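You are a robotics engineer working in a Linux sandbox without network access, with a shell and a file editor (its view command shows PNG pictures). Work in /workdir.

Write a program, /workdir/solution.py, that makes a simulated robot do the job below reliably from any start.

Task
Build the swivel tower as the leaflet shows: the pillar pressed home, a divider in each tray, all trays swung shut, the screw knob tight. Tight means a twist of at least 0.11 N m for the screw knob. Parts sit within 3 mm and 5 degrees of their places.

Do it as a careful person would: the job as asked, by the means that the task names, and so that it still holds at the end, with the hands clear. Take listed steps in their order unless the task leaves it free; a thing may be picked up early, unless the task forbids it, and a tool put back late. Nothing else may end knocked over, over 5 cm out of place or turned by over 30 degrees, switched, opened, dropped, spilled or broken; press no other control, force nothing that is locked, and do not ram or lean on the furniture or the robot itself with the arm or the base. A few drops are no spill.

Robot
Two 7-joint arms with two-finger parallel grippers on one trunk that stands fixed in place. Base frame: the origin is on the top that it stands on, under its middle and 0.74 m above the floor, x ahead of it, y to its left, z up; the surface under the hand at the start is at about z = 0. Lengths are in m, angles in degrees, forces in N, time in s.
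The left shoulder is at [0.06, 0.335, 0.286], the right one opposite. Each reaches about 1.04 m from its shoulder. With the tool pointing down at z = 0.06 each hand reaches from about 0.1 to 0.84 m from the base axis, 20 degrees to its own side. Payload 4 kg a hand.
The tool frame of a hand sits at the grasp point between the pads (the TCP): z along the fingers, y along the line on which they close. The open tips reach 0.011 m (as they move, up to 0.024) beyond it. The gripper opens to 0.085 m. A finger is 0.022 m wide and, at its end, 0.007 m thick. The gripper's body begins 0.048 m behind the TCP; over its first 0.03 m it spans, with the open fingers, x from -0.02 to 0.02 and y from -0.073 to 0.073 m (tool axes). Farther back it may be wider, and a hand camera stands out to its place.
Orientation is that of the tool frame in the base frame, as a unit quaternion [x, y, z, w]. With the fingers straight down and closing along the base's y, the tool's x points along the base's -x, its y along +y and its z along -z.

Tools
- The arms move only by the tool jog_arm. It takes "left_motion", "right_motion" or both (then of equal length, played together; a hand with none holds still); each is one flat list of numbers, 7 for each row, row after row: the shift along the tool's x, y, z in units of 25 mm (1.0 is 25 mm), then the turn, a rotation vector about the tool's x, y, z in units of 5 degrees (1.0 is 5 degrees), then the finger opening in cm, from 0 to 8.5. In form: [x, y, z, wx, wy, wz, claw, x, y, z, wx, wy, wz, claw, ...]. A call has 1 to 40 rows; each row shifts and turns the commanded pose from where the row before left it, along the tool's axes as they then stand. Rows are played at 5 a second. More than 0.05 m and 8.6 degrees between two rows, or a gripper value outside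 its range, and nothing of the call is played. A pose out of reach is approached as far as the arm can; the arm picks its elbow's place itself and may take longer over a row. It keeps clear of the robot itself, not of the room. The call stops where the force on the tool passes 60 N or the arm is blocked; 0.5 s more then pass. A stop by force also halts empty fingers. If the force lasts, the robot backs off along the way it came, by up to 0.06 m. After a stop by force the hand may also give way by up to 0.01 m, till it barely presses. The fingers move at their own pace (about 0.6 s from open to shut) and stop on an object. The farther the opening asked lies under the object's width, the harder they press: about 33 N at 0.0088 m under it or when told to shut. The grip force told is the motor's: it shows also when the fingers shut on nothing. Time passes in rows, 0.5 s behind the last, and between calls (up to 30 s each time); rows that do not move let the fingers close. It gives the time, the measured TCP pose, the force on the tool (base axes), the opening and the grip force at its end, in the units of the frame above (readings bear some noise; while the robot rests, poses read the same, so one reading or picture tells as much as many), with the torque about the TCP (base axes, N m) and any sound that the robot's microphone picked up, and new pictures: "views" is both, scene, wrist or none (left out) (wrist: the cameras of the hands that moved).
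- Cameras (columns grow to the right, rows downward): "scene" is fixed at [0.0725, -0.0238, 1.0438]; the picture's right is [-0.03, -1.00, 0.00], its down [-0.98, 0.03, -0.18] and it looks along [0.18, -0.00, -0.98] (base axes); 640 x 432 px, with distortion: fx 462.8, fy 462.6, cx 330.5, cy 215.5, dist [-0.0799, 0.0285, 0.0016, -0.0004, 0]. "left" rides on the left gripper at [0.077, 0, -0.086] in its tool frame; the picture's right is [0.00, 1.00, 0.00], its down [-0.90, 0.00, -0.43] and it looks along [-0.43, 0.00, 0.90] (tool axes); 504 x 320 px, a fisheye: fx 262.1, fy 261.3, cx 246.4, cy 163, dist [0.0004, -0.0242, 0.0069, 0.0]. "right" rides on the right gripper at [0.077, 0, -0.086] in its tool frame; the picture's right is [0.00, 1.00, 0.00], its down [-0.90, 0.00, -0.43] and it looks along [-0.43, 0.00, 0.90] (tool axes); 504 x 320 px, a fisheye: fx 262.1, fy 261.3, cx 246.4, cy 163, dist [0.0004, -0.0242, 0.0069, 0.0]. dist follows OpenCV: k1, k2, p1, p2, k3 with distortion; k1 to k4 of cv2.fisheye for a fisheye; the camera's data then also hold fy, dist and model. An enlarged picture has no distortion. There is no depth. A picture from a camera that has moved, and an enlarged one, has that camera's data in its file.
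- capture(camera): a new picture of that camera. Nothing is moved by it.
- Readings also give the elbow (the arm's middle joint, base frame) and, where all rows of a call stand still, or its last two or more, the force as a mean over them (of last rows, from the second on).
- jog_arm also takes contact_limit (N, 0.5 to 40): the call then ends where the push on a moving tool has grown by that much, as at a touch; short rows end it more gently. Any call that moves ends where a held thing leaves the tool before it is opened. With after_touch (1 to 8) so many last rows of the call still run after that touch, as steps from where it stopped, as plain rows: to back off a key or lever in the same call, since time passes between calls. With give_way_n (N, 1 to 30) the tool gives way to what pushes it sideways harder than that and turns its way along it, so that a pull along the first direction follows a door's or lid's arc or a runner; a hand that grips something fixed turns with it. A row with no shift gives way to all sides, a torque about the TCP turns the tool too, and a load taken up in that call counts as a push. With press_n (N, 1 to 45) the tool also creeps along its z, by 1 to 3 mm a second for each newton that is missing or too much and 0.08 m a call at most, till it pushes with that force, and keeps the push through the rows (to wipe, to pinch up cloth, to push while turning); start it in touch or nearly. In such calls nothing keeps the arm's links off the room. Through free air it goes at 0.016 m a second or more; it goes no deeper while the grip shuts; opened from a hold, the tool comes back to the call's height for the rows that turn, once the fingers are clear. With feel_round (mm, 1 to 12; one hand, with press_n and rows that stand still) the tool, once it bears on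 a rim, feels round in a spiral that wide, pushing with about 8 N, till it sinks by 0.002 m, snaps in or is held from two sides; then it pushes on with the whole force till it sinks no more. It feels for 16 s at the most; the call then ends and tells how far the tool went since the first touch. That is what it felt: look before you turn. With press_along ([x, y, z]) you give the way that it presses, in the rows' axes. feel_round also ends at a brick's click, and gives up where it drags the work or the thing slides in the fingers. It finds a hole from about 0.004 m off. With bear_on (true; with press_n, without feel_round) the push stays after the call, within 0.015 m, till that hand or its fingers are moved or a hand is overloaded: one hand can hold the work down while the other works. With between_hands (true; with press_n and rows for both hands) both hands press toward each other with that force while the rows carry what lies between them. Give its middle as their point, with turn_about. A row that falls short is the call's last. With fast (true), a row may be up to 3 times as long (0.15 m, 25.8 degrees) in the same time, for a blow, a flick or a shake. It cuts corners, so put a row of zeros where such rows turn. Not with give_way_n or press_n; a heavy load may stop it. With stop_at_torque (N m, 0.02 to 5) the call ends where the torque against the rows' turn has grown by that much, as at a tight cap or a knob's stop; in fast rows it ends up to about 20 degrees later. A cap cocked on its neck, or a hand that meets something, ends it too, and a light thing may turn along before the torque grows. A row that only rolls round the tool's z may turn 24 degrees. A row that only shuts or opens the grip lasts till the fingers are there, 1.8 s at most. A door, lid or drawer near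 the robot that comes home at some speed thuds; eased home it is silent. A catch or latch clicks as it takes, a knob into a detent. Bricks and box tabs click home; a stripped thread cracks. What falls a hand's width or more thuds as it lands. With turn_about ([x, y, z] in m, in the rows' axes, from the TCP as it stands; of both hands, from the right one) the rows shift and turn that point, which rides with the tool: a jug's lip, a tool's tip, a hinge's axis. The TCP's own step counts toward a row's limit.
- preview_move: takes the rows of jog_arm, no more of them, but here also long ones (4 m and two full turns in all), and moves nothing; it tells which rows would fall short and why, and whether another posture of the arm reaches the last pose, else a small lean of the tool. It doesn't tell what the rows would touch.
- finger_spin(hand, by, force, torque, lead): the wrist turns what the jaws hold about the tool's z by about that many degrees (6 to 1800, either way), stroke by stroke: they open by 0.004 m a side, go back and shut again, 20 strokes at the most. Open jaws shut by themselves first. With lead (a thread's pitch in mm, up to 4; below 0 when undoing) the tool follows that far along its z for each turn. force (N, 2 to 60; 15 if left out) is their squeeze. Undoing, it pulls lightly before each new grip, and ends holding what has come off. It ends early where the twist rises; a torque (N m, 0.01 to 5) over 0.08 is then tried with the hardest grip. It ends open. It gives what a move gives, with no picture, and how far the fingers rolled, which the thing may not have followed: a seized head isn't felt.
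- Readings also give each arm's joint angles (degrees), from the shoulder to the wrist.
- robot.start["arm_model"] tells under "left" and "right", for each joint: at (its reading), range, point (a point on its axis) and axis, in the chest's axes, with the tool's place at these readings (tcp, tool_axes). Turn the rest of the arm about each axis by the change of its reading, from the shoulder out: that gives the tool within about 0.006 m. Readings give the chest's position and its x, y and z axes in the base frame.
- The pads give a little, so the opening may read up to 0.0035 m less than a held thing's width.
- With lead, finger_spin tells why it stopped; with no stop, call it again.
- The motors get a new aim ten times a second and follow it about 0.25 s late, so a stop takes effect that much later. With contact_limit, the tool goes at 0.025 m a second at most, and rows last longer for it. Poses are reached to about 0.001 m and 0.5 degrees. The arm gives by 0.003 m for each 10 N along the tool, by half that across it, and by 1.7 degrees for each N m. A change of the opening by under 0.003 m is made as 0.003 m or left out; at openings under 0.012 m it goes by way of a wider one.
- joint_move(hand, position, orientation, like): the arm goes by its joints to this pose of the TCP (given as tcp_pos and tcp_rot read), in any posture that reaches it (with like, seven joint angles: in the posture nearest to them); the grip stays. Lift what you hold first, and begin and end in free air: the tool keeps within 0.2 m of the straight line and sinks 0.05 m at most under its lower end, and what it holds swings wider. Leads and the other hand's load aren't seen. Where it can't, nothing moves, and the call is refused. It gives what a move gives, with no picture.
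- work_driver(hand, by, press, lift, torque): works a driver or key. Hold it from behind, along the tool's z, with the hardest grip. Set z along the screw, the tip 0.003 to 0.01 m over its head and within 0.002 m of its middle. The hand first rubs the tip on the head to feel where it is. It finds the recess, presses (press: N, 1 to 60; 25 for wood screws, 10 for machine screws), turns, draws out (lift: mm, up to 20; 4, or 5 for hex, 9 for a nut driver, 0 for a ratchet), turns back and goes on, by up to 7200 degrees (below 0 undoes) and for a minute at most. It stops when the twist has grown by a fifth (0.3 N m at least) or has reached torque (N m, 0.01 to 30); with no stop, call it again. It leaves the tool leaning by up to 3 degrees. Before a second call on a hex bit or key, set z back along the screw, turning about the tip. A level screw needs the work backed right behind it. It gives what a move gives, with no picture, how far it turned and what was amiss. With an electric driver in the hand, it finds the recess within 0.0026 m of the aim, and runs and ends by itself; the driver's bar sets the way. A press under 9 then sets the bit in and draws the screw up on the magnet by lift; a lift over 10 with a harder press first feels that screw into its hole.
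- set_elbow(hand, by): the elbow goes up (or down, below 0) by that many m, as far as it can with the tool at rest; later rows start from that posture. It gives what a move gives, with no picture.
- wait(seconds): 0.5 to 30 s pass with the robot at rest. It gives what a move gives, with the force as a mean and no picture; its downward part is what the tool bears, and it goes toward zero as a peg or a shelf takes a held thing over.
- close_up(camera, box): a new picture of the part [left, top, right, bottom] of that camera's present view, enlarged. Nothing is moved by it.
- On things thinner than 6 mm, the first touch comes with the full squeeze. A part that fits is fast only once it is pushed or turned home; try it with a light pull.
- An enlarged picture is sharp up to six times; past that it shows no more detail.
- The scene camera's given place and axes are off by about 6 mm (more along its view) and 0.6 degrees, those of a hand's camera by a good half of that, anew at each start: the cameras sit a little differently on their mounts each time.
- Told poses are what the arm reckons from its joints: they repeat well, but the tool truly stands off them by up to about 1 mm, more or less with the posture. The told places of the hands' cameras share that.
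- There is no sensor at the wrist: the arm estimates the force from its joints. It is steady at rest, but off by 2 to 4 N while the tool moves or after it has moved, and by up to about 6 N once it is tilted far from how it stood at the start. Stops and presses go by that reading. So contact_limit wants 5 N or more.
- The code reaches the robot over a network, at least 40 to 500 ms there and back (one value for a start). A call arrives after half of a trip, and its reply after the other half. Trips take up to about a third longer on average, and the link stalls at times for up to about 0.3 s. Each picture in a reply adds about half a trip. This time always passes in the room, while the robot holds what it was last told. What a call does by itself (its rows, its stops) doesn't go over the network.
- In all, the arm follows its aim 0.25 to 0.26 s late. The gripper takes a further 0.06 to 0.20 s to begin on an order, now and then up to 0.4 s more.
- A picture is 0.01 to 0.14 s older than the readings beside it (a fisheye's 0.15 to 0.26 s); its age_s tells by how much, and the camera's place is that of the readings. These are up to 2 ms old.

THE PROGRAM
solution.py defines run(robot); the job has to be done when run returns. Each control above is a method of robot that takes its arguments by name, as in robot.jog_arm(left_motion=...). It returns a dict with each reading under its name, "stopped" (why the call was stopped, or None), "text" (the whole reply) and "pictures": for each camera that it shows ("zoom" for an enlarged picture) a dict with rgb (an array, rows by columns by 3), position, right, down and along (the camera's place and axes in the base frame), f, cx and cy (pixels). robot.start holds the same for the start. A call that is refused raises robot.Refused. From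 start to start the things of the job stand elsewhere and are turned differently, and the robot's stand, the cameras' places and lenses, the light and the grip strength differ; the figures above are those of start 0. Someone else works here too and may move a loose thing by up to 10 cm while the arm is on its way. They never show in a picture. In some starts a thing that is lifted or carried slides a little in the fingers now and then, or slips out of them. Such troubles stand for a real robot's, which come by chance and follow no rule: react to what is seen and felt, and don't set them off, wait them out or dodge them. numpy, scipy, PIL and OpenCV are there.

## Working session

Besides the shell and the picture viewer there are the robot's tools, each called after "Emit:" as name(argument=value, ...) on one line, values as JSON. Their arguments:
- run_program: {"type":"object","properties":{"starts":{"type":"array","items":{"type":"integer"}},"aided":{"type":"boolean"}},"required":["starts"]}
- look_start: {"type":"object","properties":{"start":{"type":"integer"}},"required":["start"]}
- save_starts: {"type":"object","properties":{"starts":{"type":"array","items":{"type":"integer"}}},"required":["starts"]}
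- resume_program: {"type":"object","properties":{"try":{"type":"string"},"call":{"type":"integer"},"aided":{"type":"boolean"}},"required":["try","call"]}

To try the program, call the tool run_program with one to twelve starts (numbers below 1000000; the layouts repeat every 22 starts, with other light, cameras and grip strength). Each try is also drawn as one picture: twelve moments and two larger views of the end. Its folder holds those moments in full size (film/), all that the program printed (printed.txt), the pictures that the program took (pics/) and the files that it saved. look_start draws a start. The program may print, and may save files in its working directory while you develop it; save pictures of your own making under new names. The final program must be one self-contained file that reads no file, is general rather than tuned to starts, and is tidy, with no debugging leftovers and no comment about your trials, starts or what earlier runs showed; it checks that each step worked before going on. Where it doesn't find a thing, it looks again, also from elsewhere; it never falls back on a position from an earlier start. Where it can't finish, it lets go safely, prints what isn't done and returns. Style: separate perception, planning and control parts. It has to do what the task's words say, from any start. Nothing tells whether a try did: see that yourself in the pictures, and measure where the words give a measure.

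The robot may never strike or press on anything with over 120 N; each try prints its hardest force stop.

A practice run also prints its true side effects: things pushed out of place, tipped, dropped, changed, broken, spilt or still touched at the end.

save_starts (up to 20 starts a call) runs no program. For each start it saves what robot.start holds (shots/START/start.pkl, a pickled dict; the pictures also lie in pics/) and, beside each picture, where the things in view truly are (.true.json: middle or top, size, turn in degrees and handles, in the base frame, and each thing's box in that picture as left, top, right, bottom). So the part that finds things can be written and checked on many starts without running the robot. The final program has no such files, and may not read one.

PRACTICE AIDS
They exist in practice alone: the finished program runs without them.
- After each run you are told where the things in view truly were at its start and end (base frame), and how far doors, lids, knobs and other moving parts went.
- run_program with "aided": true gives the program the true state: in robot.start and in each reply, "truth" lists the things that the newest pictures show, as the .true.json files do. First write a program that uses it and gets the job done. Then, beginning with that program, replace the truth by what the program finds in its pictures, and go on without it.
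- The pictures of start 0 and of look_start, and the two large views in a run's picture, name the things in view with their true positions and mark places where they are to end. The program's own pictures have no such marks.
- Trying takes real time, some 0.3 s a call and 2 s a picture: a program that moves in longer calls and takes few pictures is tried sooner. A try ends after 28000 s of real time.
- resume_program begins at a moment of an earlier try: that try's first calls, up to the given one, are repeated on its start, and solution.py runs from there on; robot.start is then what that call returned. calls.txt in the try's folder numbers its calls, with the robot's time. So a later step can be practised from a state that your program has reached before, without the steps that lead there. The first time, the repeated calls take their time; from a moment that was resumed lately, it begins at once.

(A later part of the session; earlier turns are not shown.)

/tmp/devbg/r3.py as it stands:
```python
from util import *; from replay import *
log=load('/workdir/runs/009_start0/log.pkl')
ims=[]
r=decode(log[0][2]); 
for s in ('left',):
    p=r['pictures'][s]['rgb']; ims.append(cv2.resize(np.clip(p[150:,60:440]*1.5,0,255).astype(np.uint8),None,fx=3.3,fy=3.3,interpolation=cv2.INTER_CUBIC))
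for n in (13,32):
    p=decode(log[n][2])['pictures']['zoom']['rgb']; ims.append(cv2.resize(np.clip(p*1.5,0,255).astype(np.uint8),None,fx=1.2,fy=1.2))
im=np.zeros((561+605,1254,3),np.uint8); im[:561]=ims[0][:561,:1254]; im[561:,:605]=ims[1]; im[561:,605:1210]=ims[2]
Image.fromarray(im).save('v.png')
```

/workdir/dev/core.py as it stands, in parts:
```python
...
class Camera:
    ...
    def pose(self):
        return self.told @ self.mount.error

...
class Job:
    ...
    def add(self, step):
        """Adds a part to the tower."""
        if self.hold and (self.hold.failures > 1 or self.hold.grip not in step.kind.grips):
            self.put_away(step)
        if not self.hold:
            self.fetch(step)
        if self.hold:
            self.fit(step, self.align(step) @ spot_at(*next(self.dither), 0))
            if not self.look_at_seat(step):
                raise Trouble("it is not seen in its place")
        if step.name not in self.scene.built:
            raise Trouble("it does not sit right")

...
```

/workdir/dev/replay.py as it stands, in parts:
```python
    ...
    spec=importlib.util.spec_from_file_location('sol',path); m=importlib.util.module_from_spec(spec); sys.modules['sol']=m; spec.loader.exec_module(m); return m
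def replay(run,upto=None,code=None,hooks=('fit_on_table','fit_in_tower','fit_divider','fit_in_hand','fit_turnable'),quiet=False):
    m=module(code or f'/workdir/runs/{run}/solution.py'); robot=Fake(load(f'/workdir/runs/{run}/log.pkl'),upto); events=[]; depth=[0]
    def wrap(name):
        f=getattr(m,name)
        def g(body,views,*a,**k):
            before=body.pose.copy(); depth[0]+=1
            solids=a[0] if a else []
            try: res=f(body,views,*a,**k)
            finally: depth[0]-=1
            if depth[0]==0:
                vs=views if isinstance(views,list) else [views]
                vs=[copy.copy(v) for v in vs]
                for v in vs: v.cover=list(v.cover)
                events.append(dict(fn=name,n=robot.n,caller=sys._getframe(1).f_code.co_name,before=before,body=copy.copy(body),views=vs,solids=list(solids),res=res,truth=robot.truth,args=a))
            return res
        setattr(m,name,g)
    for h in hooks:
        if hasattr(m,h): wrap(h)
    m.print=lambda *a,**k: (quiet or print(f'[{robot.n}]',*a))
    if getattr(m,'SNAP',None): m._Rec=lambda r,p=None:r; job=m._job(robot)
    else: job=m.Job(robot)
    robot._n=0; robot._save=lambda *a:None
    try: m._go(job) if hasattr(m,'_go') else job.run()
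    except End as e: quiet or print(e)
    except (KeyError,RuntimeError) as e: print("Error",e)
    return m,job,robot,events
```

Emit:
run_program(starts=[44,45,46,47,48,49,50,51,52,53,54,55])

```text
start 44: the program ran to its end; ended at 796 s after 422 calls; force stops 0; side effects: none; picture: runs/029_start44/film.png
truly, at the start (base frame, m): tower foot middle [0.259, -0.058, 0.076], turned 17.0 degrees; blue round tray middle [0.276, -0.271, 0.012], turned -22.0 degrees; white divider middle [0.48, -0.233, 0.018], turned 0.0 degrees; green round tray middle [0.207, 0.213, 0.012], turned -80.0 degrees; white divider middle [0.48, -0.259, 0.018], turned 0.0 degrees; yellow round tray middle [0.396, -0.148, 0.012], turned -1.0 degrees; white divider middle [0.48, -0.285, 0.018], turned 0.0 degrees; orange round tray middle [0.266, 0.096, 0.012], turned -78.0 degrees; white divider middle [0.48, -0.311, 0.018], turned 0.0 degrees; red round tray middle [0.449, 0.125, 0.012], turned 102.0 degrees; white divider middle [0.48, -0.337, 0.018], turned 0.0 degrees; tower lid middle [0.419, -0.006, 0.012], turned -77.0 degrees; white pillar middle [0.475, -0.13, 0.068], turned -90.0 degrees; screw knob middle [0.379, -0.297, 0.011], turned 85.0 degrees; leaflet middle [0.639, -0.09, 0.133], turned -90.0 degrees; jute twine reel middle [0.395, 0.215, 0.022], turned -90.0 degrees
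truly, at the end (base frame, m): tower foot middle [0.249, -0.039, 0.076], turned -8.0 degrees; blue round tray middle [0.254, -0.042, 0.027], turned -8.0 degrees; green round tray middle [0.254, -0.042, 0.051], turned -8.0 degrees; yellow round tray middle [0.255, -0.043, 0.075], turned -8.0 degrees; orange round tray middle [0.254, -0.043, 0.099], turned -8.0 degrees; white divider middle [0.253, -0.049, 0.1], turned -8.0 degrees; red round tray middle [0.254, -0.043, 0.123], turned -8.0 degrees; white divider middle [0.254, -0.05, 0.124], turned -8.0 degrees; tower lid middle [0.246, -0.037, 0.148], turned -8.0 degrees; white pillar middle [0.205, -0.042, 0.08], turned -92.0 degrees; screw knob middle [0.261, 0.002, 0.154], turned 137.0 degrees; jute twine reel middle [0.395, 0.215, 0.022], turned -90.0 degrees; big cardboard bundle middle [0.465, 0.47, 0.018], turned -90.0 degrees; leaflet middle [0.639, -0.09, 0.133], turned -90.0 degrees
divider of the yellow tray: the left arm fell short: stopped in row 1 (left hand): the held thing left the tool; the commanded pose is now the measured one
divider of the red tray: the right arm fell short: stopped in row 4 (right hand): the held thing left the tool; the commanded pose is now the measured one
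stroke 249 449 F 12 sunk 1.3 tower -6.4 False
stroke 248 697 F 12 sunk 2.3 tower -7.8 False
stroke 247 943 F 12 sunk 2.2 tower -6.5 False
stroke 247 1189 F 12 sunk 1.8 tower -3.8 False
stroke 248 1436 F 12 sunk 2.1 tower -0.4 False
stroke 247 1682 F 12 sunk 2.3 tower -0.6 False
stroke 248 1929 F 12 sunk 1.9 tower -0.1 False
stroke 181 2111 F 12 sunk 2.3 tower -0.1 False
stroke 14 2125 F 12 sunk 0.1 tower -0.0 False
stroke 14 2139 F 12 sunk 0.0 tower 0.4 False
stroke 14 2153 F 12 sunk 0.1 tower -0.0 False
stroke 14 2167 F 12 sunk 0.0 tower -0.2 False
stroke 14 2180 F 12 sunk 0.1 tower 0.5 False
stroke 14 2195 F 12 sunk 0.1 tower 0.0 False
stroke 14 2209 F 12 sunk 0.1 tower -0.0 False
stroke 14 2223 F 12 sunk 0.1 tower 0.0 False
stroke 14 2236 F 12 sunk 0.5 tower -0.1 False
stroke 14 2251 F 12 sunk 2.2 tower -0.4 False
stroke 14 2260 F 12 sunk 1.9 tower 1.0 True
The tower is built.

start 45: the program ran to its end; ended at 745 s after 389 calls; force stops 0; side effects: none; picture: runs/029_start45/film.png
truly, at the start (base frame, m): tower foot middle [0.169, -0.089, 0.076], turned -13.0 degrees; blue round tray middle [0.208, -0.273, 0.012], turned -140.0 degrees; white divider middle [0.48, -0.233, 0.018], turned 0.0 degrees; green round tray middle [0.285, 0.225, 0.012], turned -158.0 degrees; white divider middle [0.48, -0.259, 0.018], turned 0.0 degrees; yellow round tray middle [0.35, -0.309, 0.012], turned -165.0 degrees; white divider middle [0.48, -0.285, 0.018], turned 0.0 degrees; orange round tray middle [0.17, 0.063, 0.012], turned -81.0 degrees; white divider middle [0.48, -0.311, 0.018], turned 0.0 degrees; red round tray middle [0.447, 0.108, 0.012], turned -108.0 degrees; white divider middle [0.48, -0.337, 0.018], turned 0.0 degrees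; tower lid middle [0.463, -0.041, 0.012], turned -92.0 degrees; white pillar middle [0.475, -0.13, 0.068], turned -90.0 degrees; screw knob middle [0.371, -0.14, 0.011], turned 10.0 degrees; leaflet middle [0.636, -0.09, 0.133], turned -88.0 degrees; jute twine reel middle [0.395, 0.215, 0.022], turned -90.0 degrees
truly, at the end (base frame, m): tower foot middle [0.168, -0.082, 0.076], turned -29.0 degrees; blue round tray middle [0.172, -0.087, 0.027], turned -29.0 degrees; green round tray middle [0.172, -0.087, 0.051], turned -29.0 degrees; yellow round tray middle [0.172, -0.087, 0.075], turned -29.0 degrees; orange round tray middle [0.172, -0.087, 0.099], turned -29.0 degrees; red round tray middle [0.172, -0.087, 0.123], turned -29.0 degrees; tower lid middle [0.167, -0.079, 0.148], turned -29.0 degrees; white pillar middle [0.126, -0.07, 0.08], turned -76.0 degrees; screw knob middle [0.194, -0.048, 0.154], turned -49.0 degrees; sloping panel middle [0.355, -0.471, 0.043], turned -90.0 degrees; sloping panel middle [0.355, -0.437, 0.043], turned -90.0 degrees; sloping panel middle [0.355, -0.505, 0.043], turned -90.0 degrees; sloping panel middle [0.355, -0.539, 0.043], turned -90.0 degrees; yellow pot lid middle [0.49, -0.448, 0.013], turned -90.0 degrees; orange pot lid middle [0.49, -0.528, 0.013], turned -90.0 degrees; black thread reel middle [0.225, -0.39, 0.017], turned -90.0 degrees
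stroke 247 445 F 12 sunk 1.2 tower 0.3 False
stroke 248 692 F 12 sunk 1.5 tower -0.2 False
stroke 248 940 F 12 sunk 0.7 tower 0.5 False
stroke 247 1187 F 12 sunk 1.2 tower -0.0 False
stroke 247 1433 F 12 sunk 0.7 tower -1.0 False
stroke 247 1679 F 12 sunk 1.2 tower 0.8 False
stroke 247 1925 F 12 sunk 1.1 tower 0.4 False
stroke 185 2109 F 12 sunk 1.0 tower -1.2 False
stroke 14 2122 F 12 sunk 0.1 tower 0.2 False
stroke 14 2136 F 12 sunk 0.2 tower 0.0 False
stroke 14 2150 F 12 sunk 0.0 tower 0.1 False
stroke 14 2164 F 12 sunk 0.9 tower 0.1 False
stroke 14 2177 F 12 sunk 0.3 tower 0.2 False
stroke 14 2191 F 12 sunk 1.3 tower -3.3 False
stroke 14 2205 F 12 sunk 1.9 tower 0.2 False
stroke 14 2219 F 12 sunk 1.4 tower -3.2 False
stroke 14 2232 F 12 sunk 1.4 tower -3.6 False
stroke 14 2247 F 12 sunk 1.5 tower -4.0 False
The tower is built.

start 46: the program ran to its end; ended at 2383 s after 762 calls; force stops 0; side effects: none; picture: runs/029_start46/film.png
truly, at the start (base frame, m): tower foot middle [0.193, 0.019, 0.076], turned 37.0 degrees; blue round tray middle [0.206, -0.16, 0.012], turned -154.0 degrees; white divider middle [0.48, -0.133, 0.018], turned 0.0 degrees; green round tray middle [0.249, 0.329, 0.012], turned 61.0 degrees; white divider middle [0.48, -0.159, 0.018], turned 0.0 degrees; yellow round tray middle [0.335, -0.188, 0.012], turned -165.0 degrees; white divider middle [0.48, -0.185, 0.018], turned 0.0 degrees; orange round tray middle [0.245, 0.193, 0.012], turned -69.0 degrees; white divider middle [0.48, -0.211, 0.018], turned 0.0 degrees; red round tray middle [0.391, 0.219, 0.012], turned 88.0 degrees; white divider middle [0.48, -0.237, 0.018], turned 0.0 degrees; tower lid middle [0.435, 0.101, 0.012], turned -87.0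 degrees; white pillar middle [0.475, -0.03, 0.068], turned -90.0 degrees; screw knob middle [0.332, 0.011, 0.011], turned -168.0 degrees; leaflet middle [0.645, 0.028, 0.133], turned -90.0 degrees; jute twine reel middle [0.395, 0.315, 0.022], turned -90.0 degrees
truly, at the end (base frame, m): tower foot middle [0.192, 0.02, 0.076], turned 35.0 degrees; blue round tray middle [0.198, 0.022, 0.027], turned 34.0 degrees; green round tray middle [0.198, 0.022, 0.051], turned 34.0 degrees; yellow round tray middle [0.199, 0.022, 0.075], turned 35.0 degrees; white divider middle [0.202, 0.016, 0.076], turned -145.0 degrees; orange round tray middle [0.199, 0.022, 0.099], turned 35.0 degrees; white divider middle [0.48, -0.211, 0.018], turned 0.0 degrees; red round tray middle [0.391, 0.219, 0.012], turned 88.0 degrees; white divider middle [0.48, -0.237, 0.018], turned 0.0 degrees; tower lid middle [0.435, 0.101, 0.012], turned -87.0 degrees; white pillar middle [0.162, -0.012, 0.08], turned -130.0 degrees; screw knob middle [0.332, 0.011, 0.011], turned -168.0 degrees; jute twine reel middle [0.395, 0.315, 0.022], turned -90.0 degrees; black thread reel middle [0.225, -0.29, 0.017], turned -90.0 degrees
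divider of the orange tray: it keeps getting away
Stopped: Defeat('the divider of the orange tray is nowhere to be seen'). Not done: divider of the orange tray, red tray, divider of the red tray, lid, knob, tightening.

start 47: the program ran to its end; ended at 909 s after 447 calls; force stops 0; side effects: none; picture: runs/029_start47/film.png
truly, at the start (base frame, m): tower foot middle [0.262, -0.054, 0.076], turned 74.0 degrees; blue round tray middle [0.186, -0.24, 0.012], turned 156.0 degrees; white divider middle [0.48, -0.233, 0.018], turned 0.0 degrees; green round tray middle [0.261, 0.223, 0.012], turned -100.0 degrees; white divider middle [0.48, -0.259, 0.018], turned 0.0 degrees; yellow round tray middle [0.35, -0.295, 0.012], turned 79.0 degrees; white divider middle [0.48, -0.285, 0.018], turned 0.0 degrees; orange round tray middle [0.248, 0.105, 0.012], turned -84.0 degrees; white divider middle [0.48, -0.311, 0.018], turned 0.0 degrees; red round tray middle [0.462, 0.104, 0.012], turned -92.0 degrees; white divider middle [0.48, -0.337, 0.018], turned 0.0 degrees; tower lid middle [0.414, -0.014, 0.012], turned -87.0 degrees; white pillar middle [0.475, -0.13, 0.068], turned -90.0 degrees; screw knob middle [0.574, -0.347, 0.011], turned -66.0 degrees; jute twine reel middle [0.395, 0.215, 0.022], turned -90.0 degrees; sloping panel middle [0.355, -0.437, 0.043], turned -90.0 degrees
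truly, at the end (base frame, m): tower foot middle [0.255, -0.062, 0.076], turned 54.0 degrees; blue round tray middle [0.261, -0.059, 0.027], turned 54.0 degrees; green round tray middle [0.261, -0.059, 0.051], turned 54.0 degrees; yellow round tray middle [0.261, -0.059, 0.075], turned 54.0 degrees; orange round tray middle [0.261, -0.059, 0.099], turned 54.0 degrees; white divider middle [0.266, -0.063, 0.1], turned 54.0 degrees; red round tray middle [0.261, -0.059, 0.123], turned 54.0 degrees; white divider middle [0.266, -0.062, 0.124], turned 54.0 degrees; tower lid middle [0.252, -0.064, 0.148], turned 55.0 degrees; white pillar middle [0.237, -0.103, 0.08], turned -96.0 degrees; screw knob middle [0.223, -0.032, 0.154], turned -85.0 degrees; jute twine reel middle [0.395, 0.215, 0.022], turned -90.0 degrees; big cardboard bundle middle [0.465, 0.47, 0.018], turned -90.0 degrees; black thread reel middle [0.225, -0.39, 0.017], turned -90.0 degrees
divider of the blue tray: it met something above its place
divider of the blue tray: it met something above its place
lid: it met something above its place
stroke 248 439 F 8 sunk 0.8 tower -1.4 False
stroke 248 688 F 8 sunk 2.2 tower -0.8 False
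stroke 248 937 F 9 sunk 2.5 tower -0.2 False
stroke 248 1186 F 9 sunk 2.8 tower 0.1 False
stroke 248 1434 F 9 sunk 2.0 tower -1.4 False
stroke 247 1680 F 9 sunk 2.6 tower 0.4 False
stroke 247 1926 F 8 sunk 2.0 tower -0.5 False
stroke 184 2110 F 8 sunk 2.3 tower -1.0 False
stroke 14 2124 F 8 sunk 0.1 tower 0.0 False
stroke 14 2138 F 8 sunk 0.1 tower -0.0 False
stroke 14 2152 F 8 sunk 0.3 tower -0.1 False
stroke 14 2166 F 8 sunk 0.0 tower -0.0 False
stroke 14 2180 F 8 sunk 0.1 tower 0.7 False
stroke 14 2195 F 8 sunk 0.1 tower -0.1 False
stroke 14 2208 F 8 sunk 0.0 tower 0.2 False
stroke 14 2222 F 8 sunk 0.2 tower -0.3 False
stroke 14 2236 F 8 sunk 1.3 tower -2.0 False
stroke 14 2250 F 8 sunk 1.9 tower -0.1 False
stroke 14 2263 F 8 sunk 0.5 tower -10.6 False
The tower is built.

start 48: the program ran to its end; ended at 658 s after 371 calls; force stops 0; side effects: none; picture: runs/029_start48/film.png
truly, at the start (base frame, m): tower foot middle [0.206, -0.118, 0.076], turned -79.0 degrees; blue round tray middle [0.029, -0.191, 0.012], turned 8.0 degrees; white divider middle [0.43, -0.283, 0.018], turned 0.0 degrees; green round tray middle [0.053, 0.129, 0.012], turned -84.0 degrees; white divider middle [0.43, -0.309, 0.018], turned 0.0 degrees; yellow round tray middle [0.232, -0.299, 0.012], turned -139.0 degrees; white divider middle [0.43, -0.335, 0.018], turned 0.0 degrees; orange round tray middle [0.206, 0.03, 0.012], turned 106.0 degrees; white divider middle [0.43, -0.361, 0.018], turned 0.0 degrees; red round tray middle [0.376, 0.076, 0.012], turned -90.0 degrees; white divider middle [0.43, -0.387, 0.018], turned 0.0 degrees; tower lid middle [0.403, -0.076, 0.012], turned 103.0 degrees; white pillar middle [0.425, -0.18, 0.068], turned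 -90.0 degrees; screw knob middle [0.36, -0.247, 0.011], turned 98.0 degrees; yellow pot lid middle [0.44, -0.498, 0.013], turned -90.0 degrees; sloping panel middle [0.305, -0.487, 0.043], turned -90.0 degrees
truly, at the end (base frame, m): tower foot middle [0.219, -0.1, 0.076], turned -104.0 degrees; blue round tray middle [0.215, -0.106, 0.027], turned -104.0 degrees; green round tray middle [0.215, -0.106, 0.051], turned -103.0 degrees; yellow round tray middle [0.215, -0.106, 0.075], turned -103.0 degrees; orange round tray middle [0.215, -0.106, 0.099], turned -104.0 degrees; red round tray middle [0.215, -0.105, 0.123], turned -104.0 degrees; tower lid middle [0.222, -0.098, 0.148], turned -104.0 degrees; white pillar middle [0.221, -0.056, 0.08], turned -135.0 degrees; screw knob middle [0.259, -0.117, 0.154], turned -172.0 degrees; leaflet middle [0.589, -0.14, 0.133], turned -90.0 degrees; jute twine reel middle [0.345, 0.165, 0.022], turned -90.0 degrees; black thread reel middle [0.175, -0.44, 0.017], turned -90.0 degrees; grooved base middle [0.25, -0.75, 0.008], turned -90.0 degrees; sloping panel middle [0.305, -0.487, 0.043], turned -90.0 degrees
stroke 247 446 F 12 sunk 0.6 tower -2.7 False
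stroke 248 693 F 12 sunk 1.4 tower 0.1 False
stroke 248 940 F 12 sunk 1.6 tower 0.1 False
stroke 247 1186 F 12 sunk 1.6 tower -1.5 False
stroke 248 1432 F 12 sunk 1.0 tower -0.4 False
stroke 248 1680 F 12 sunk 0.6 tower -0.6 False
stroke 248 1928 F 12 sunk 0.5 tower 0.2 False
stroke 182 2110 F 12 sunk 0.2 tower 0.5 False
stroke 14 2124 F 12 sunk 0.0 tower -0.5 False
stroke 14 2138 F 12 sunk 0.1 tower 0.2 False
stroke 14 2152 F 12 sunk 0.0 tower -0.0 False
stroke 14 2166 F 12 sunk 0.0 tower -0.2 False
stroke 14 2180 F 12 sunk 0.0 tower 0.0 False
stroke 14 2193 F 12 sunk 0.5 tower -0.8 False
stroke 14 2208 F 12 sunk 2.2 tower -0.2 False
stroke 14 2222 F 12 sunk 1.5 tower 0.5 False
stroke 14 2234 F 12 sunk 1.3 tower -3.7 False
stroke 14 2249 F 12 sunk 0.2 tower -12.8 False
The tower is built.

start 49: the program ran to its end; ended at 680 s after 391 calls; force stops 0; side effects: none; picture: runs/029_start49/film.png
truly, at the start (base frame, m): tower foot middle [0.298, 0.027, 0.076], turned -98.0 degrees; blue round tray middle [0.175, -0.141, 0.012], turned -101.0 degrees; white divider middle [0.48, -0.133, 0.018], turned 0.0 degrees; green round tray middle [0.215, 0.33, 0.012], turned -7.0 degrees; white divider middle [0.48, -0.159, 0.018], turned 0.0 degrees; yellow round tray middle [0.333, -0.188, 0.012], turned -142.0 degrees; white divider middle [0.48, -0.185, 0.018], turned 0.0 degrees; orange round tray middle [0.229, 0.173, 0.012], turned -83.0 degrees; white divider middle [0.48, -0.211, 0.018], turned 0.0 degrees; red round tray middle [0.414, 0.194, 0.012], turned -96.0 degrees; white divider middle [0.48, -0.237, 0.018], turned 0.0 degrees; tower lid middle [0.457, 0.068, 0.012], turned -100.0 degrees; white pillar middle [0.475, -0.03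, 0.068], turned -90.0 degrees; screw knob middle [0.161, 0.057, 0.011], turned -24.0 degrees; leaflet middle [0.639, 0.01, 0.133], turned -90.0 degrees; jute twine reel middle [0.395, 0.315, 0.022], turned -90.0 degrees
truly, at the end (base frame, m): tower foot middle [0.3, 0.024, 0.076], turned -93.0 degrees; blue round tray middle [0.297, 0.018, 0.027], turned -93.0 degrees; green round tray middle [0.297, 0.018, 0.051], turned -93.0 degrees; yellow round tray middle [0.297, 0.019, 0.075], turned -94.0 degrees; white divider middle [0.291, 0.018, 0.076], turned 86.0 degrees; orange round tray middle [0.298, 0.019, 0.099], turned -93.0 degrees; red round tray middle [0.298, 0.019, 0.123], turned -93.0 degrees; tower lid middle [0.303, 0.026, 0.148], turned -93.0 degrees; white pillar middle [0.294, 0.068, 0.08], turned -63.0 degrees; screw knob middle [0.343, 0.016, 0.154], turned 19.0 degrees; big cardboard bundle middle [0.465, 0.57, 0.018], turned -90.0 degrees; leaflet middle [0.639, 0.01, 0.133], turned -90.0 degrees; jute twine reel middle [0.395, 0.315, 0.022], turned -90.0 degrees; black thread reel middle [0.225, -0.29, 0.017], turned -90.0 degrees; sloping panel middle [0.355, -0.337, 0.043], turned -90.0 degrees; sloping panel middle [0.355, -0.371, 0.043], turned -90.0 degrees
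green tray: its sleeve caught on the rod
yellow tray: the fingers closed to 0.0 mm
stroke 248 447 F 12 sunk 0.7 tower -0.3 False
stroke 247 694 F 12 sunk 1.2 tower 0.0 False
stroke 248 940 F 12 sunk 1.7 tower 0.1 False
stroke 248 1188 F 12 sunk 2.4 tower -0.2 False
stroke 248 1434 F 12 sunk 2.6 tower 0.3 False
stroke 248 1681 F 12 sunk 2.3 tower -0.1 False
stroke 248 1929 F 12 sunk 2.0 tower -0.1 False
stroke 181 2110 F 12 sunk 2.0 tower -0.2 False
stroke 14 2124 F 12 sunk 0.1 tower -0.0 False
stroke 14 2138 F 12 sunk 0.1 tower 0.1 False
stroke 14 2152 F 12 sunk 0.1 tower 0.1 False
stroke 14 2167 F 12 sunk 0.1 tower 0.0 False
stroke 14 2180 F 12 sunk 0.0 tower -0.5 False
stroke 14 2195 F 12 sunk 0.0 tower 0.2 False
stroke 14 2208 F 12 sunk 2.0 tower -0.0 False
stroke 14 2213 F 12 sunk 1.8 tower 3.8 True
The tower is built.

start 50: the program ran to its end; ended at 811 s after 413 calls; force stops 0; side effects: none; picture: runs/029_start50/film.png
truly, at the start (base frame, m): tower foot middle [0.31, 0.252, 0.076], turned -92.0 degrees; blue round tray middle [0.184, 0.1, 0.012], turned 32.0 degrees; white divider middle [0.48, 0.067, 0.018], turned 0.0 degrees; green round tray middle [0.299, 0.47, 0.012], turned 180.0 degrees; white divider middle [0.48, 0.041, 0.018], turned 0.0 degrees; yellow round tray middle [0.344, 0.101, 0.012], turned -146.0 degrees; white divider middle [0.48, 0.015, 0.018], turned 0.0 degrees; orange round tray middle [0.157, 0.424, 0.012], turned -177.0 degrees; white divider middle [0.48, -0.011, 0.018], turned 0.0 degrees; red round tray middle [0.418, 0.404, 0.012], turned 98.0 degrees; white divider middle [0.48, -0.037, 0.018], turned 0.0 degrees; tower lid middle [0.446, 0.281, 0.012], turned -90.0 degrees; white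 pillar middle [0.475, 0.17, 0.068], turned -90.0 degrees; screw knob middle [0.182, 0.308, 0.011], turned -176.0 degrees; jute twine reel middle [0.395, 0.515, 0.022], turned -90.0 degrees; sloping panel middle [0.355, -0.137, 0.043], turned -90.0 degrees
truly, at the end (base frame, m): tower foot middle [0.314, 0.263, 0.076], turned -106.0 degrees; blue round tray middle [0.309, 0.258, 0.027], turned -107.0 degrees; green round tray middle [0.309, 0.258, 0.051], turned -107.0 degrees; yellow round tray middle [0.309, 0.258, 0.075], turned -107.0 degrees; orange round tray middle [0.309, 0.258, 0.099], turned -107.0 degrees; red round tray middle [0.309, 0.258, 0.123], turned -107.0 degrees; tower lid middle [0.316, 0.265, 0.148], turned -106.0 degrees; white pillar middle [0.317, 0.307, 0.08], turned -91.0 degrees; screw knob middle [0.353, 0.245, 0.154], turned -29.0 degrees; tall slotted panel middle [0.504, -0.4, 0.037], turned -90.0 degrees; medium slotted panel middle [0.47, -0.4, 0.03], turned -90.0 degrees; low slotted panel middle [0.436, -0.4, 0.023], turned -90.0 degrees; sloping panel middle [0.355, -0.239, 0.043], turned -90.0 degrees; leaflet middle [0.639, -0.4, 0.133], turned -90.0 degrees; sloping panel middle [0.355, -0.205, 0.043], turned -90.0 degrees; orange pot lid middle [0.49, -0.228, 0.013], turned -90.0 degrees
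blue tray: the fingers closed to 0.0 mm
stroke 249 450 F 7 sunk 1.3 tower 0.0 False
stroke 249 700 F 7 sunk 1.7 tower -0.5 False
stroke 248 949 F 7 sunk 0.5 tower 0.0 False
stroke 248 1196 F 8 sunk 1.9 tower -0.0 False
stroke 248 1445 F 7 sunk 1.6 tower -0.0 False
stroke 249 1695 F 7 sunk 1.7 tower -0.2 False
stroke 248 1943 F 7 sunk 2.6 tower 0.2 False
stroke 167 2110 F 7 sunk 2.0 tower -0.1 False
stroke 14 2124 F 7 sunk 0.0 tower -0.1 False
stroke 14 2138 F 7 sunk 0.1 tower 0.0 False
stroke 14 2152 F 7 sunk 0.0 tower -0.2 False
stroke 14 2166 F 7 sunk 0.1 tower 0.2 False
stroke 14 2180 F 7 sunk 0.1 tower 0.0 False
stroke 14 2194 F 7 sunk 0.0 tower -2.0 False
stroke 14 2208 F 7 sunk 0.0 tower -3.6 False
stroke 14 2221 F 7 sunk 0.9 tower -7.4 False
The tower is built.

start 51: the program ran to its end; ended at 742 s after 375 calls; force stops 0; side effects: none; picture: runs/029_start51/film.png
truly, at the start (base frame, m): tower foot middle [0.24, -0.056, 0.076], turned 93.0 degrees; blue round tray middle [0.255, -0.21, 0.012], turned -177.0 degrees; white divider middle [0.48, -0.233, 0.018], turned 0.0 degrees; green round tray middle [0.168, 0.214, 0.012], turned 66.0 degrees; white divider middle [0.48, -0.259, 0.018], turned 0.0 degrees; yellow round tray middle [0.372, -0.171, 0.012], turned 4.0 degrees; white divider middle [0.48, -0.285, 0.018], turned 0.0 degrees; orange round tray middle [0.188, 0.081, 0.012], turned 70.0 degrees; white divider middle [0.48, -0.311, 0.018], turned 0.0 degrees; red round tray middle [0.432, 0.133, 0.012], turned -86.0 degrees; white divider middle [0.48, -0.337, 0.018], turned 0.0 degrees; tower lid middle [0.392, 0.0, 0.012], turned -110.0 degrees; white pillar middle [0.475, -0.13, 0.068], turned -90.0 degrees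; screw knob middle [0.361, -0.277, 0.011], turned -109.0 degrees; jute twine reel middle [0.395, 0.215, 0.022], turned -90.0 degrees; leaflet middle [0.639, -0.09, 0.133], turned -90.0 degrees
truly, at the end (base frame, m): tower foot middle [0.238, -0.055, 0.076], turned 92.0 degrees; blue round tray middle [0.24, -0.049, 0.027], turned 92.0 degrees; green round tray middle [0.24, -0.049, 0.051], turned 92.0 degrees; yellow round tray middle [0.24, -0.049, 0.075], turned 92.0 degrees; orange round tray middle [0.241, -0.049, 0.099], turned 92.0 degrees; red round tray middle [0.241, -0.049, 0.123], turned 92.0 degrees; tower lid middle [0.236, -0.058, 0.148], turned 92.0 degrees; white pillar middle [0.249, -0.098, 0.08], turned -106.0 degrees; screw knob middle [0.195, -0.051, 0.154], turned 75.0 degrees; grooved base middle [0.3, -0.7, 0.008], turned -90.0 degrees; red pot lid middle [0.22, -0.5, 0.013], turned -90.0 degrees; sloping panel middle [0.355, -0.539, 0.043], turned -90.0 degrees; jute twine reel middle [0.395, 0.215, 0.022], turned -90.0 degrees; black thread reel middle [0.225, -0.39, 0.017], turned -90.0 degrees; sloping panel middle [0.355, -0.505, 0.043], turned -90.0 degrees; low slotted panel middle [0.436, -0.7, 0.023], turned -90.0 degrees
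stroke 248 447 F 12 sunk 1.3 tower -0.1 False
stroke 248 694 F 12 sunk 1.6 tower -0.1 False
stroke 248 943 F 12 sunk 2.2 tower -0.0 False
stroke 248 1189 F 12 sunk 2.7 tower 0.0 False
stroke 248 1437 F 12 sunk 1.1 tower -0.1 False
stroke 248 1685 F 12 sunk 2.3 tower -0.1 False
stroke 248 1934 F 12 sunk 2.4 tower 0.0 False
stroke 176 2111 F 12 sunk 1.8 tower -0.1 False
stroke 14 2124 F 12 sunk 0.1 tower 0.1 False
stroke 14 2139 F 12 sunk 0.1 tower -0.1 False
stroke 14 2153 F 12 sunk 0.3 tower -0.1 False
stroke 14 2167 F 12 sunk 0.1 tower 0.1 False
stroke 14 2181 F 12 sunk 0.1 tower 0.0 False
stroke 14 2194 F 12 sunk 0.9 tower 0.1 False
stroke 14 2208 F 12 sunk 0.4 tower -0.1 False
stroke 14 2222 F 12 sunk 1.8 tower -0.8 False
stroke 14 2226 F 12 sunk 1.2 tower 2.2 True
The tower is built.

start 52: the program ran to its end; ended at 671 s after 390 calls; force stops 0; side effects: none; picture: runs/029_start52/film.png
truly, at the start (base frame, m): tower foot middle [0.189, -0.108, 0.076], turned 2.0 degrees; blue round tray middle [0.217, -0.262, 0.012], turned -66.0 degrees; white divider middle [0.48, -0.233, 0.018], turned 0.0 degrees; green round tray middle [0.16, 0.229, 0.012], turned -82.0 degrees; white divider middle [0.48, -0.259, 0.018], turned 0.0 degrees; yellow round tray middle [0.369, -0.314, 0.012], turned -10.0 degrees; white divider middle [0.48, -0.285, 0.018], turned 0.0 degrees; orange round tray middle [0.294, 0.073, 0.012], turned -87.0 degrees; white divider middle [0.48, -0.311, 0.018], turned 0.0 degrees; red round tray middle [0.462, 0.119, 0.012], turned 119.0 degrees; white divider middle [0.48, -0.337, 0.018], turned 0.0 degrees; tower lid middle [0.365, -0.117, 0.012], turned -5.0 degrees; white pillar middle [0.475, -0.13,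 0.068], turned -90.0 degrees; screw knob middle [0.642, -0.365, 0.011], turned 84.0 degrees; jute twine reel middle [0.395, 0.215, 0.022], turned -90.0 degrees; sloping panel middle [0.355, -0.437, 0.043], turned -90.0 degrees
truly, at the end (base frame, m): tower foot middle [0.188, -0.104, 0.076], turned 1.0 degrees; blue round tray middle [0.194, -0.107, 0.027], turned 0.0 degrees; green round tray middle [0.194, -0.107, 0.051], turned 0.0 degrees; yellow round tray middle [0.194, -0.107, 0.075], turned 0.0 degrees; orange round tray middle [0.194, -0.107, 0.099], turned 0.0 degrees; red round tray middle [0.194, -0.107, 0.123], turned 0.0 degrees; white divider middle [0.194, -0.113, 0.124], turned 0.0 degrees; tower lid middle [0.185, -0.103, 0.148], turned 1.0 degrees; white pillar middle [0.145, -0.114, 0.08], turned -122.0 degrees; screw knob middle [0.194, -0.061, 0.154], turned -33.0 degrees; big cardboard bundle middle [0.465, 0.47, 0.018], turned -90.0 degrees; jute twine reel middle [0.395, 0.215, 0.022], turned -90.0 degrees; black thread reel middle [0.225, -0.39, 0.017], turned -90.0 degrees
green tray: its sleeve caught on the rod
stroke 248 450 F 12 sunk 2.0 tower -0.0 False
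stroke 248 696 F 12 sunk 2.2 tower 0.2 False
stroke 247 944 F 12 sunk 1.8 tower -0.3 False
stroke 248 1190 F 12 sunk 2.4 tower 0.2 False
stroke 248 1438 F 12 sunk 2.0 tower -0.3 False
stroke 247 1683 F 12 sunk 2.5 tower -0.4 False
stroke 248 1931 F 12 sunk 2.3 tower 0.1 False
stroke 179 2111 F 12 sunk 1.7 tower 0.6 False
stroke 14 2124 F 12 sunk 0.1 tower -0.6 False
stroke 14 2139 F 12 sunk 0.1 tower 0.3 False
stroke 14 2152 F 12 sunk 0.0 tower -0.2 False
stroke 14 2166 F 12 sunk 0.1 tower -0.0 False
stroke 13 2179 F 12 sunk 0.0 tower -0.1 False
stroke 14 2193 F 12 sunk 0.8 tower 0.4 False
stroke 14 2207 F 12 sunk 0.2 tower -0.2 False
stroke 14 2220 F 12 sunk 0.7 tower 0.3 False
stroke 14 2234 F 12 sunk 0.7 tower -1.3 False
stroke 14 2249 F 12 sunk 2.3 tower -0.1 False
stroke 14 2262 F 12 sunk 1.9 tower 0.1 False
The tower is built.

start 53: the program ran to its end; ended at 685 s after 375 calls; force stops 0; side effects: none; picture: runs/029_start53/film.png
truly, at the start (base frame, m): tower foot middle [0.279, -0.303, 0.076], turned 13.0 degrees; blue round tray middle [0.094, -0.457, 0.012], turned -33.0 degrees; white divider middle [0.48, -0.433, 0.018], turned 0.0 degrees; green round tray middle [0.26, 0.029, 0.012], turned -176.0 degrees; white divider middle [0.48, -0.459, 0.018], turned 0.0 degrees; yellow round tray middle [0.354, -0.466, 0.012], turned -172.0 degrees; white divider middle [0.48, -0.485, 0.018], turned 0.0 degrees; orange round tray middle [0.213, -0.141, 0.012], turned -93.0 degrees; white divider middle [0.48, -0.511, 0.018], turned 0.0 degrees; red round tray middle [0.482, -0.089, 0.012], turned 175.0 degrees; white divider middle [0.48, -0.537, 0.018], turned 0.0 degrees; tower lid middle [0.44, -0.225, 0.012], turned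 -100.0 degrees; white pillar middle [0.475, -0.33, 0.068], turned -90.0 degrees; screw knob middle [0.229, -0.492, 0.011], turned 90.0 degrees; sloping panel middle [0.355, -0.637, 0.043], turned -90.0 degrees; sloping panel middle [0.355, -0.671, 0.043], turned -90.0 degrees
truly, at the end (base frame, m): tower foot middle [0.272, -0.308, 0.076], turned 3.0 degrees; blue round tray middle [0.278, -0.309, 0.027], turned 2.0 degrees; green round tray middle [0.278, -0.309, 0.051], turned 2.0 degrees; yellow round tray middle [0.278, -0.31, 0.075], turned 3.0 degrees; orange round tray middle [0.278, -0.31, 0.099], turned 3.0 degrees; red round tray middle [0.278, -0.31, 0.123], turned 3.0 degrees; tower lid middle [0.269, -0.306, 0.148], turned 2.0 degrees; white pillar middle [0.23, -0.319, 0.08], turned -103.0 degrees; screw knob middle [0.276, -0.264, 0.154], turned -74.0 degrees; sloping panel middle [0.355, -0.637, 0.043], turned -90.0 degrees; sloping panel middle [0.355, -0.671, 0.043], turned -90.0 degrees; yellow pot lid middle [0.49, -0.648, 0.013], turned -90.0 degrees; sloping panel middle [0.355, -0.705, 0.043], turned -90.0 degrees; black thread reel middle [0.225, -0.59, 0.017], turned -90.0 degrees; jute twine reel middle [0.395, 0.015, 0.022], turned -90.0 degrees; leaflet middle [0.643, -0.248, 0.133], turned -90.0 degrees
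knob: it did not go onto its thread
stroke 248 456 F 12 sunk 0.8 tower 0.4 False
stroke 248 704 F 12 sunk 2.1 tower -0.1 False
stroke 248 952 F 12 sunk 1.2 tower 0.1 False
stroke 248 1201 F 12 sunk 1.1 tower 0.2 False
stroke 248 1448 F 12 sunk 0.7 tower 0.1 False
stroke 247 1695 F 12 sunk 1.3 tower -1.4 False
stroke 248 1943 F 12 sunk 2.1 tower 2.0 False
stroke 167 2110 F 12 sunk 1.2 tower -1.2 False
stroke 14 2124 F 12 sunk 0.3 tower -0.3 False
stroke 14 2138 F 12 sunk 0.0 tower 0.0 False
stroke 14 2152 F 12 sunk 0.2 tower 0.4 False
stroke 14 2166 F 12 sunk 0.2 tower 0.1 False
stroke 14 2180 F 12 sunk -0.2 tower -9.9 False
The tower is built.

start 54: the program ran to its end; ended at 282 s after 122 calls; force stops 0; side effects: none; picture: runs/029_start54/film.png
truly, at the start (base frame, m): tower foot middle [0.236, -0.008, 0.076], turned -77.0 degrees; blue round tray middle [0.067, -0.183, 0.012], turned -48.0 degrees; white divider middle [0.43, -0.183, 0.018], turned 0.0 degrees; green round tray middle [0.183, 0.285, 0.012], turned -100.0 degrees; white divider middle [0.43, -0.209, 0.018], turned 0.0 degrees; yellow round tray middle [0.258, -0.155, 0.012], turned 76.0 degrees; white divider middle [0.43, -0.235, 0.018], turned 0.0 degrees; orange round tray middle [0.216, 0.151, 0.012], turned -90.0 degrees; white divider middle [0.43, -0.261, 0.018], turned 0.0 degrees; red round tray middle [0.365, 0.182, 0.012], turned -83.0 degrees; white divider middle [0.43, -0.287, 0.018], turned 0.0 degrees; tower lid middle [0.404, 0.046, 0.012], turned -76.0 degrees; white pillar middle [0.425, -0.08, 0.068], turned -90.0 degrees; screw knob middle [0.179, -0.262, 0.011], turned 13.0 degrees; leaflet middle [0.585, -0.055, 0.133], turned -89.0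 degrees; jute twine reel middle [0.345, 0.265, 0.022], turned -90.0 degrees
truly, at the end (base frame, m): tower foot middle [0.237, -0.008, 0.076], turned -77.0 degrees; blue round tray middle [0.235, -0.014, 0.027], turned -77.0 degrees; white divider middle [0.229, -0.016, 0.028], turned 103.0 degrees; green round tray middle [0.183, 0.285, 0.012], turned -100.0 degrees; white divider middle [0.43, -0.209, 0.018], turned 0.0 degrees; yellow round tray middle [0.258, -0.155, 0.012], turned 76.0 degrees; white divider middle [0.43, -0.235, 0.018], turned 0.0 degrees; orange round tray middle [0.216, 0.151, 0.012], turned -90.0 degrees; white divider middle [0.43, -0.261, 0.018], turned 0.0 degrees; red round tray middle [0.365, 0.182, 0.012], turned -83.0 degrees; white divider middle [0.43, -0.287, 0.018], turned 0.0 degrees; tower lid middle [0.404, 0.046, 0.012], turned -76.0 degrees; white pillar middle [0.218, 0.032, 0.08], turned -106.0 degrees; screw knob middle [0.179, -0.262, 0.011], turned 13.0 degrees; leaflet middle [0.585, -0.055, 0.133], turned -89.0 degrees; jute twine reel middle [0.345, 0.265, 0.022], turned -90.0 degrees
green tray: the left arm cannot get out of the way
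green tray: the left arm cannot get out of the way
green tray: the left arm cannot get out of the way
green tray: the left arm cannot get out of the way
green tray: the left arm cannot get out of the way
green tray: the left arm cannot get out of the way
green tray: the left arm cannot get out of the way
green tray: the left arm cannot get out of the way
green tray: the left arm cannot get out of the way
green tray: the left arm cannot get out of the way
Stopped: Defeat('the green tray would not go into its place'). Not done: green tray, divider of the green tray, yellow tray, divider of the yellow tray, orange tray, divider of the orange tray, red tray, divider of the red tray, lid, knob, tightening.

start 55: the program ran to its end; ended at 783 s after 416 calls; force stops 0; side effects: none; picture: runs/029_start55/film.png
truly, at the start (base frame, m): tower foot middle [0.225, 0.252, 0.076], turned 166.0 degrees; blue round tray middle [0.164, 0.055, 0.012], turned 141.0 degrees; white divider middle [0.48, 0.067, 0.018], turned 0.0 degrees; green round tray middle [0.248, 0.524, 0.012], turned -90.0 degrees; white divider middle [0.48, 0.041, 0.018], turned 0.0 degrees; yellow round tray middle [0.337, 0.047, 0.012], turned -158.0 degrees; white divider middle [0.48, 0.015, 0.018], turned 0.0 degrees; orange round tray middle [0.21, 0.412, 0.012], turned -82.0 degrees; white divider middle [0.48, -0.011, 0.018], turned 0.0 degrees; red round tray middle [0.391, 0.423, 0.012], turned 70.0 degrees; white divider middle [0.48, -0.037, 0.018], turned 0.0 degrees; tower lid middle [0.4, 0.275, 0.012], turned -78.0 degrees; white pillar middle [0.475, 0.17, 0.068], turned -90.0 degrees; screw knob middle [0.36, 0.157, 0.011], turned 95.0 degrees; sloping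 panel middle [0.355, -0.137, 0.043], turned -90.0 degrees; sloping panel middle [0.355, -0.171, 0.043], turned -90.0 degrees
truly, at the end (base frame, m): tower foot middle [0.221, 0.253, 0.076], turned 163.0 degrees; blue round tray middle [0.216, 0.257, 0.027], turned 163.0 degrees; green round tray middle [0.216, 0.257, 0.051], turned 163.0 degrees; yellow round tray middle [0.216, 0.257, 0.075], turned 163.0 degrees; orange round tray middle [0.216, 0.257, 0.099], turned 163.0 degrees; red round tray middle [0.216, 0.257, 0.123], turned 163.0 degrees; white divider middle [0.219, 0.263, 0.124], turned 163.0 degrees; tower lid middle [0.223, 0.249, 0.148], turned 163.0 degrees; white pillar middle [0.265, 0.249, 0.08], turned -74.0 degrees; screw knob middle [0.203, 0.213, 0.154], turned 108.0 degrees; blue matchbox middle [-0.15, 0.65, 0.009], turned 97.0 degrees; black thread reel middle [0.225, -0.09, 0.017], turned -90.0 degrees; leaflet middle [-0.355, 0.882, 0.133], turned 0.0 degrees; jute twine reel middle [0.395, 0.515, 0.022], turned -90.0 degrees; sloping panel middle [0.355, -0.137, 0.043], turned -90.0 degrees
orange tray: it stuck on the rod
orange tray: its place is out of reach with this grip
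stroke 248 447 F 10 sunk 3.9 tower -0.4 False
stroke 248 695 F 10 sunk 2.2 tower -0.5 False
stroke 247 942 F 10 sunk 2.4 tower -1.1 False
stroke 247 1188 F 10 sunk 2.4 tower -0.2 False
stroke 248 1437 F 10 sunk 2.3 tower -0.6 False
stroke 247 1683 F 10 sunk 2.4 tower -0.3 False
stroke 248 1931 F 10 sunk 2.1 tower 0.7 False
stroke 179 2109 F 10 sunk 1.7 tower -0.5 False
stroke 14 2123 F 10 sunk 0.0 tower -0.3 False
stroke 14 2137 F 10 sunk 0.1 tower 0.5 False
stroke 14 2151 F 10 sunk -0.1 tower -0.2 False
stroke 14 2165 F 10 sunk 0.1 tower -0.1 False
stroke 13 2179 F 10 sunk 0.1 tower 0.0 False
stroke 14 2193 F 10 sunk 1.7 tower 0.0 False
stroke 14 2207 F 10 sunk 0.1 tower -0.0 False
stroke 14 2221 F 10 sunk 0.3 tower 0.1 False
stroke 14 2235 F 10 sunk 2.1 tower 0.2 False
The tower is built.
```

```bash
cd /workdir/dev; export OMP_NUM_THREADS=1; (timeout 500 python3 tr.py 029_start46 290 130 > /tmp/a.txt 2>&1 & timeout 500 python3 tr.py 029_start54 > /tmp/b.txt 2>&1; wait); cut -c1-220 /tmp/a.txt; echo; cut -c1-220 /tmp/b.txt | head -60
```

```text
[130] note divider of the green tray (201,19,42) y-143 t0 built True
[130] plan yellow tray left direct True cost 0.3 lean 0
[132] look_again True (333,-180,1) y-165 t0
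[150] note yellow tray (204,19,63) y37 t1 built True
[150] plan divider of the yellow tray left direct True cost 1.2 lean 24
[152] look_again True (479,-184,8) y0 t0
[169] note divider of the yellow tray (200,18,66) y-145 t0 built True
[169] plan orange tray left direct False cost 1.3 lean 12
[171] look_again True (238,193,1) y-69 t0
[181] set_down (384,-49,0) y0 t0
[181] plan orange tray left direct True cost 0.1 lean 0
[183] look_again True (383,-48,0) y-0 t0
[201] note orange tray (202,19,87) y36 t0 built True
[201] plan divider of the orange tray right direct True cost 0.6 lean 0
[204] look_again False False
[210] strays (480,-210,0) y0 t0 0.12 ['(480,-211,8) y0 t0']
[216] strays (480,-211,18) y0 t0 0.08 ['(488,-206,23) y-179 t70']
[216] note divider of the orange tray (488,-206,23) y-179 t70 built False
[216] plan divider of the orange tray right direct True cost 0.6 lean 0
[218] look_again False False
[224] strays (480,-236,0) y0 t0 0.12 ['(480,-211,8) y-0 t0']
[230] strays (480,-211,18) y-0 t0 0.08 []
[236] strays (320,-236,0) y0 t0 0.12 []
[243] strays (480,-396,0) y0 t0 0.12 []
[249] strays (480,-76,0) y0 t0 0.12 []
[255] strays (640,-236,0) y0 t0 0.12 []
[261] strays (320,-396,0) y0 t0 0.12 ['(318,-340,88) y-3 t69']
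[267] strays (319,-349,92) y-3 t69 0.08 []
[274] strays (320,-76,0) y0 t0 0.12 []
[280] strays (640,-396,0) y0 t0 0.12 []
[286] strays (640,-76,0) y0 t0 0.12 []
end

[9] survey ['(228,-16,-0) y-77 t0', 'stand (425,-80,-0) y0 t0', 'rack (430,-236,0) y-0 t0', 'pillar (425,-80,4) y0 t0', 'he blue tray (430,-184,8) y-0 t0', 'e green tray (430,-210,8) y-0 t0', ' yellow tray (430,-236,8) y
[9] plan pillar left direct True cost 0.0 lean 0
[13] look_again True (425,-80,4) y0 t0
[29] note pillar (217,33,16) y-17 t0 built True
[29] plan blue tray left direct False cost 0.8 lean 0
[32] look_again True (62,-187,1) y-48 t0
[42] set_down (275,-280,0) y-90 t0
[42] plan blue tray left direct True cost 0.6 lean 0
[45] look_again True (274,-280,1) y-90 t0
[66] note blue tray (229,-15,15) y-77 t0 built True
[66] plan divider of the blue tray left direct True cost 1.3 lean 30
[68] look_again True (429,-182,8) y-0 t0
[85] note divider of the blue tray (228,-15,18) y103 t0 built True
[85] plan green tray right direct True cost 2.6 lean 0
[85] green tray: the left arm cannot get out of the way
[89] plan green tray right direct True cost 2.6 lean 0
[89] green tray: the left arm cannot get out of the way
[93] plan green tray right direct True cost 2.6 lean 0
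[93] green tray: the left arm cannot get out of the way
[97] plan green tray right direct True cost 2.6 lean 0
[97] green tray: the left arm cannot get out of the way
[101] plan green tray right direct True cost 2.6 lean 0
[101] green tray: the left arm cannot get out of the way
[105] plan green tray right direct True cost 2.6 lean 0
[105] green tray: the left arm cannot get out of the way
[109] plan green tray right direct True cost 2.6 lean 0
[109] green tray: the left arm cannot get out of the way
[113] plan green tray right direct True cost 2.6 lean 0
[113] green tray: the left arm cannot get out of the way
[117] plan green tray right direct True cost 2.6 lean 0
[117] green tray: the left arm cannot get out of the way
[119] plan green tray right direct True cost 2.6 lean 0
[119] green tray: the left arm cannot get out of the way
[121] Stopped: Defeat('the green tray would not go into its place'). Not done: green tray, divider of the green tray, yellow tray, divider of the yellow tray, orange tray, divider of the orange tray, red tray, divider of
```

```bash
cd /workdir/dev; cat r3.py; cat > t30.py <<'E'
from replay import *
m,job,robot,ev=replay('029_start46',231,hooks=('fit_divider',),quiet=True)
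for e in ev:
    if e['caller'] in('look_again','look_at_seat','fit_in_hand'): print(e['n'],e['caller'],round(float(e['res']),3),(e['body'].pose[:3,3]*1000).round(1))
E
OMP_NUM_THREADS=1 python3 t30.py
```

```text
"""r3.py RUN calls: the pictures of those calls with the tower and the held part as believed just after"""
from util import *; from replay import *; import replay as R
run=sys.argv[1]; calls=eval(sys.argv[2]); ims=[]; st={}
mod=R.module; F=R.Fake
def module(path):
    m=mod(path); v0=m.Arm.view; i0=m.Job.__init__
    def init(s,r): i0(s,r); st['job']=s
    def view(s,p):
        v=v0(s,p); st['v']=(st['job'].robot.n,v); return v
    m.Arm.view=view; m.Job.__init__=init; st['m']=m
    return m
class Fake(F):
    def __getattr__(s,name):
        f=F.__getattr__(s,name)
        def call(**kw):
            if s.n in calls and st['v'][0]==s.n:
                job=st['job']; v=st['v'][1]; B=[job.scene.tower()]+([job.hold.body] if job.hold else [])+list(job.scene.loose.values())
                v=copy.copy(v); ims.append(overlay(v,B,[],scale=1.25,crop=None,label=f'n{s.n}'))
                print(s.n,'foot',(job.scene.foot[:3,3]/MM).round(1),round(yaw_of(job.scene.foot),1),{k[:6]:(round(yaw_of(b.pose),1),(b.pose[:3,3]/MM).round(1).tolist()) for k,b in list(job.scene.built.items())[-1:]},job.hold and (step_between(job.hold.grip.pose,job.hold.tool)/in_metres([1]*6)).round(1))
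            return f(**kw)
        return call
R.module=module; R.Fake=Fake
replay(run,max(calls)+1,quiet=True,hooks=())
save(ims,int(sys.argv[3]) if len(sys.argv)>3 else 3)
72 look_again 0.545 [ 478.1 -131.     8. ]
81 fit_in_hand 0.349 [201.8  17.3  46.2]
84 fit_in_hand 0.384 [202.9  17.3  17.9]
89 look_at_seat 0.515 [201.   17.   16.7]
113 look_again 0.569 [ 479.1 -158.3    8. ]
122 fit_in_hand 0.304 [202.3  20.   72.2]
125 fit_in_hand 0.337 [202.4  18.   42.2]
130 look_at_seat 0.473 [200.7  18.8  41.9]
152 look_again 0.558 [ 479.1 -184.3    8. ]
161 fit_in_hand 0.304 [202.7  20.8  97. ]
164 fit_in_hand 0.316 [203.   19.5  66.8]
169 look_at_seat 0.483 [200.   17.5  65.8]
204 look_again 0.0 [ 480.1 -209.9    8. ]
218 look_again 0.0 [ 480.1 -235.9    8. ]
```

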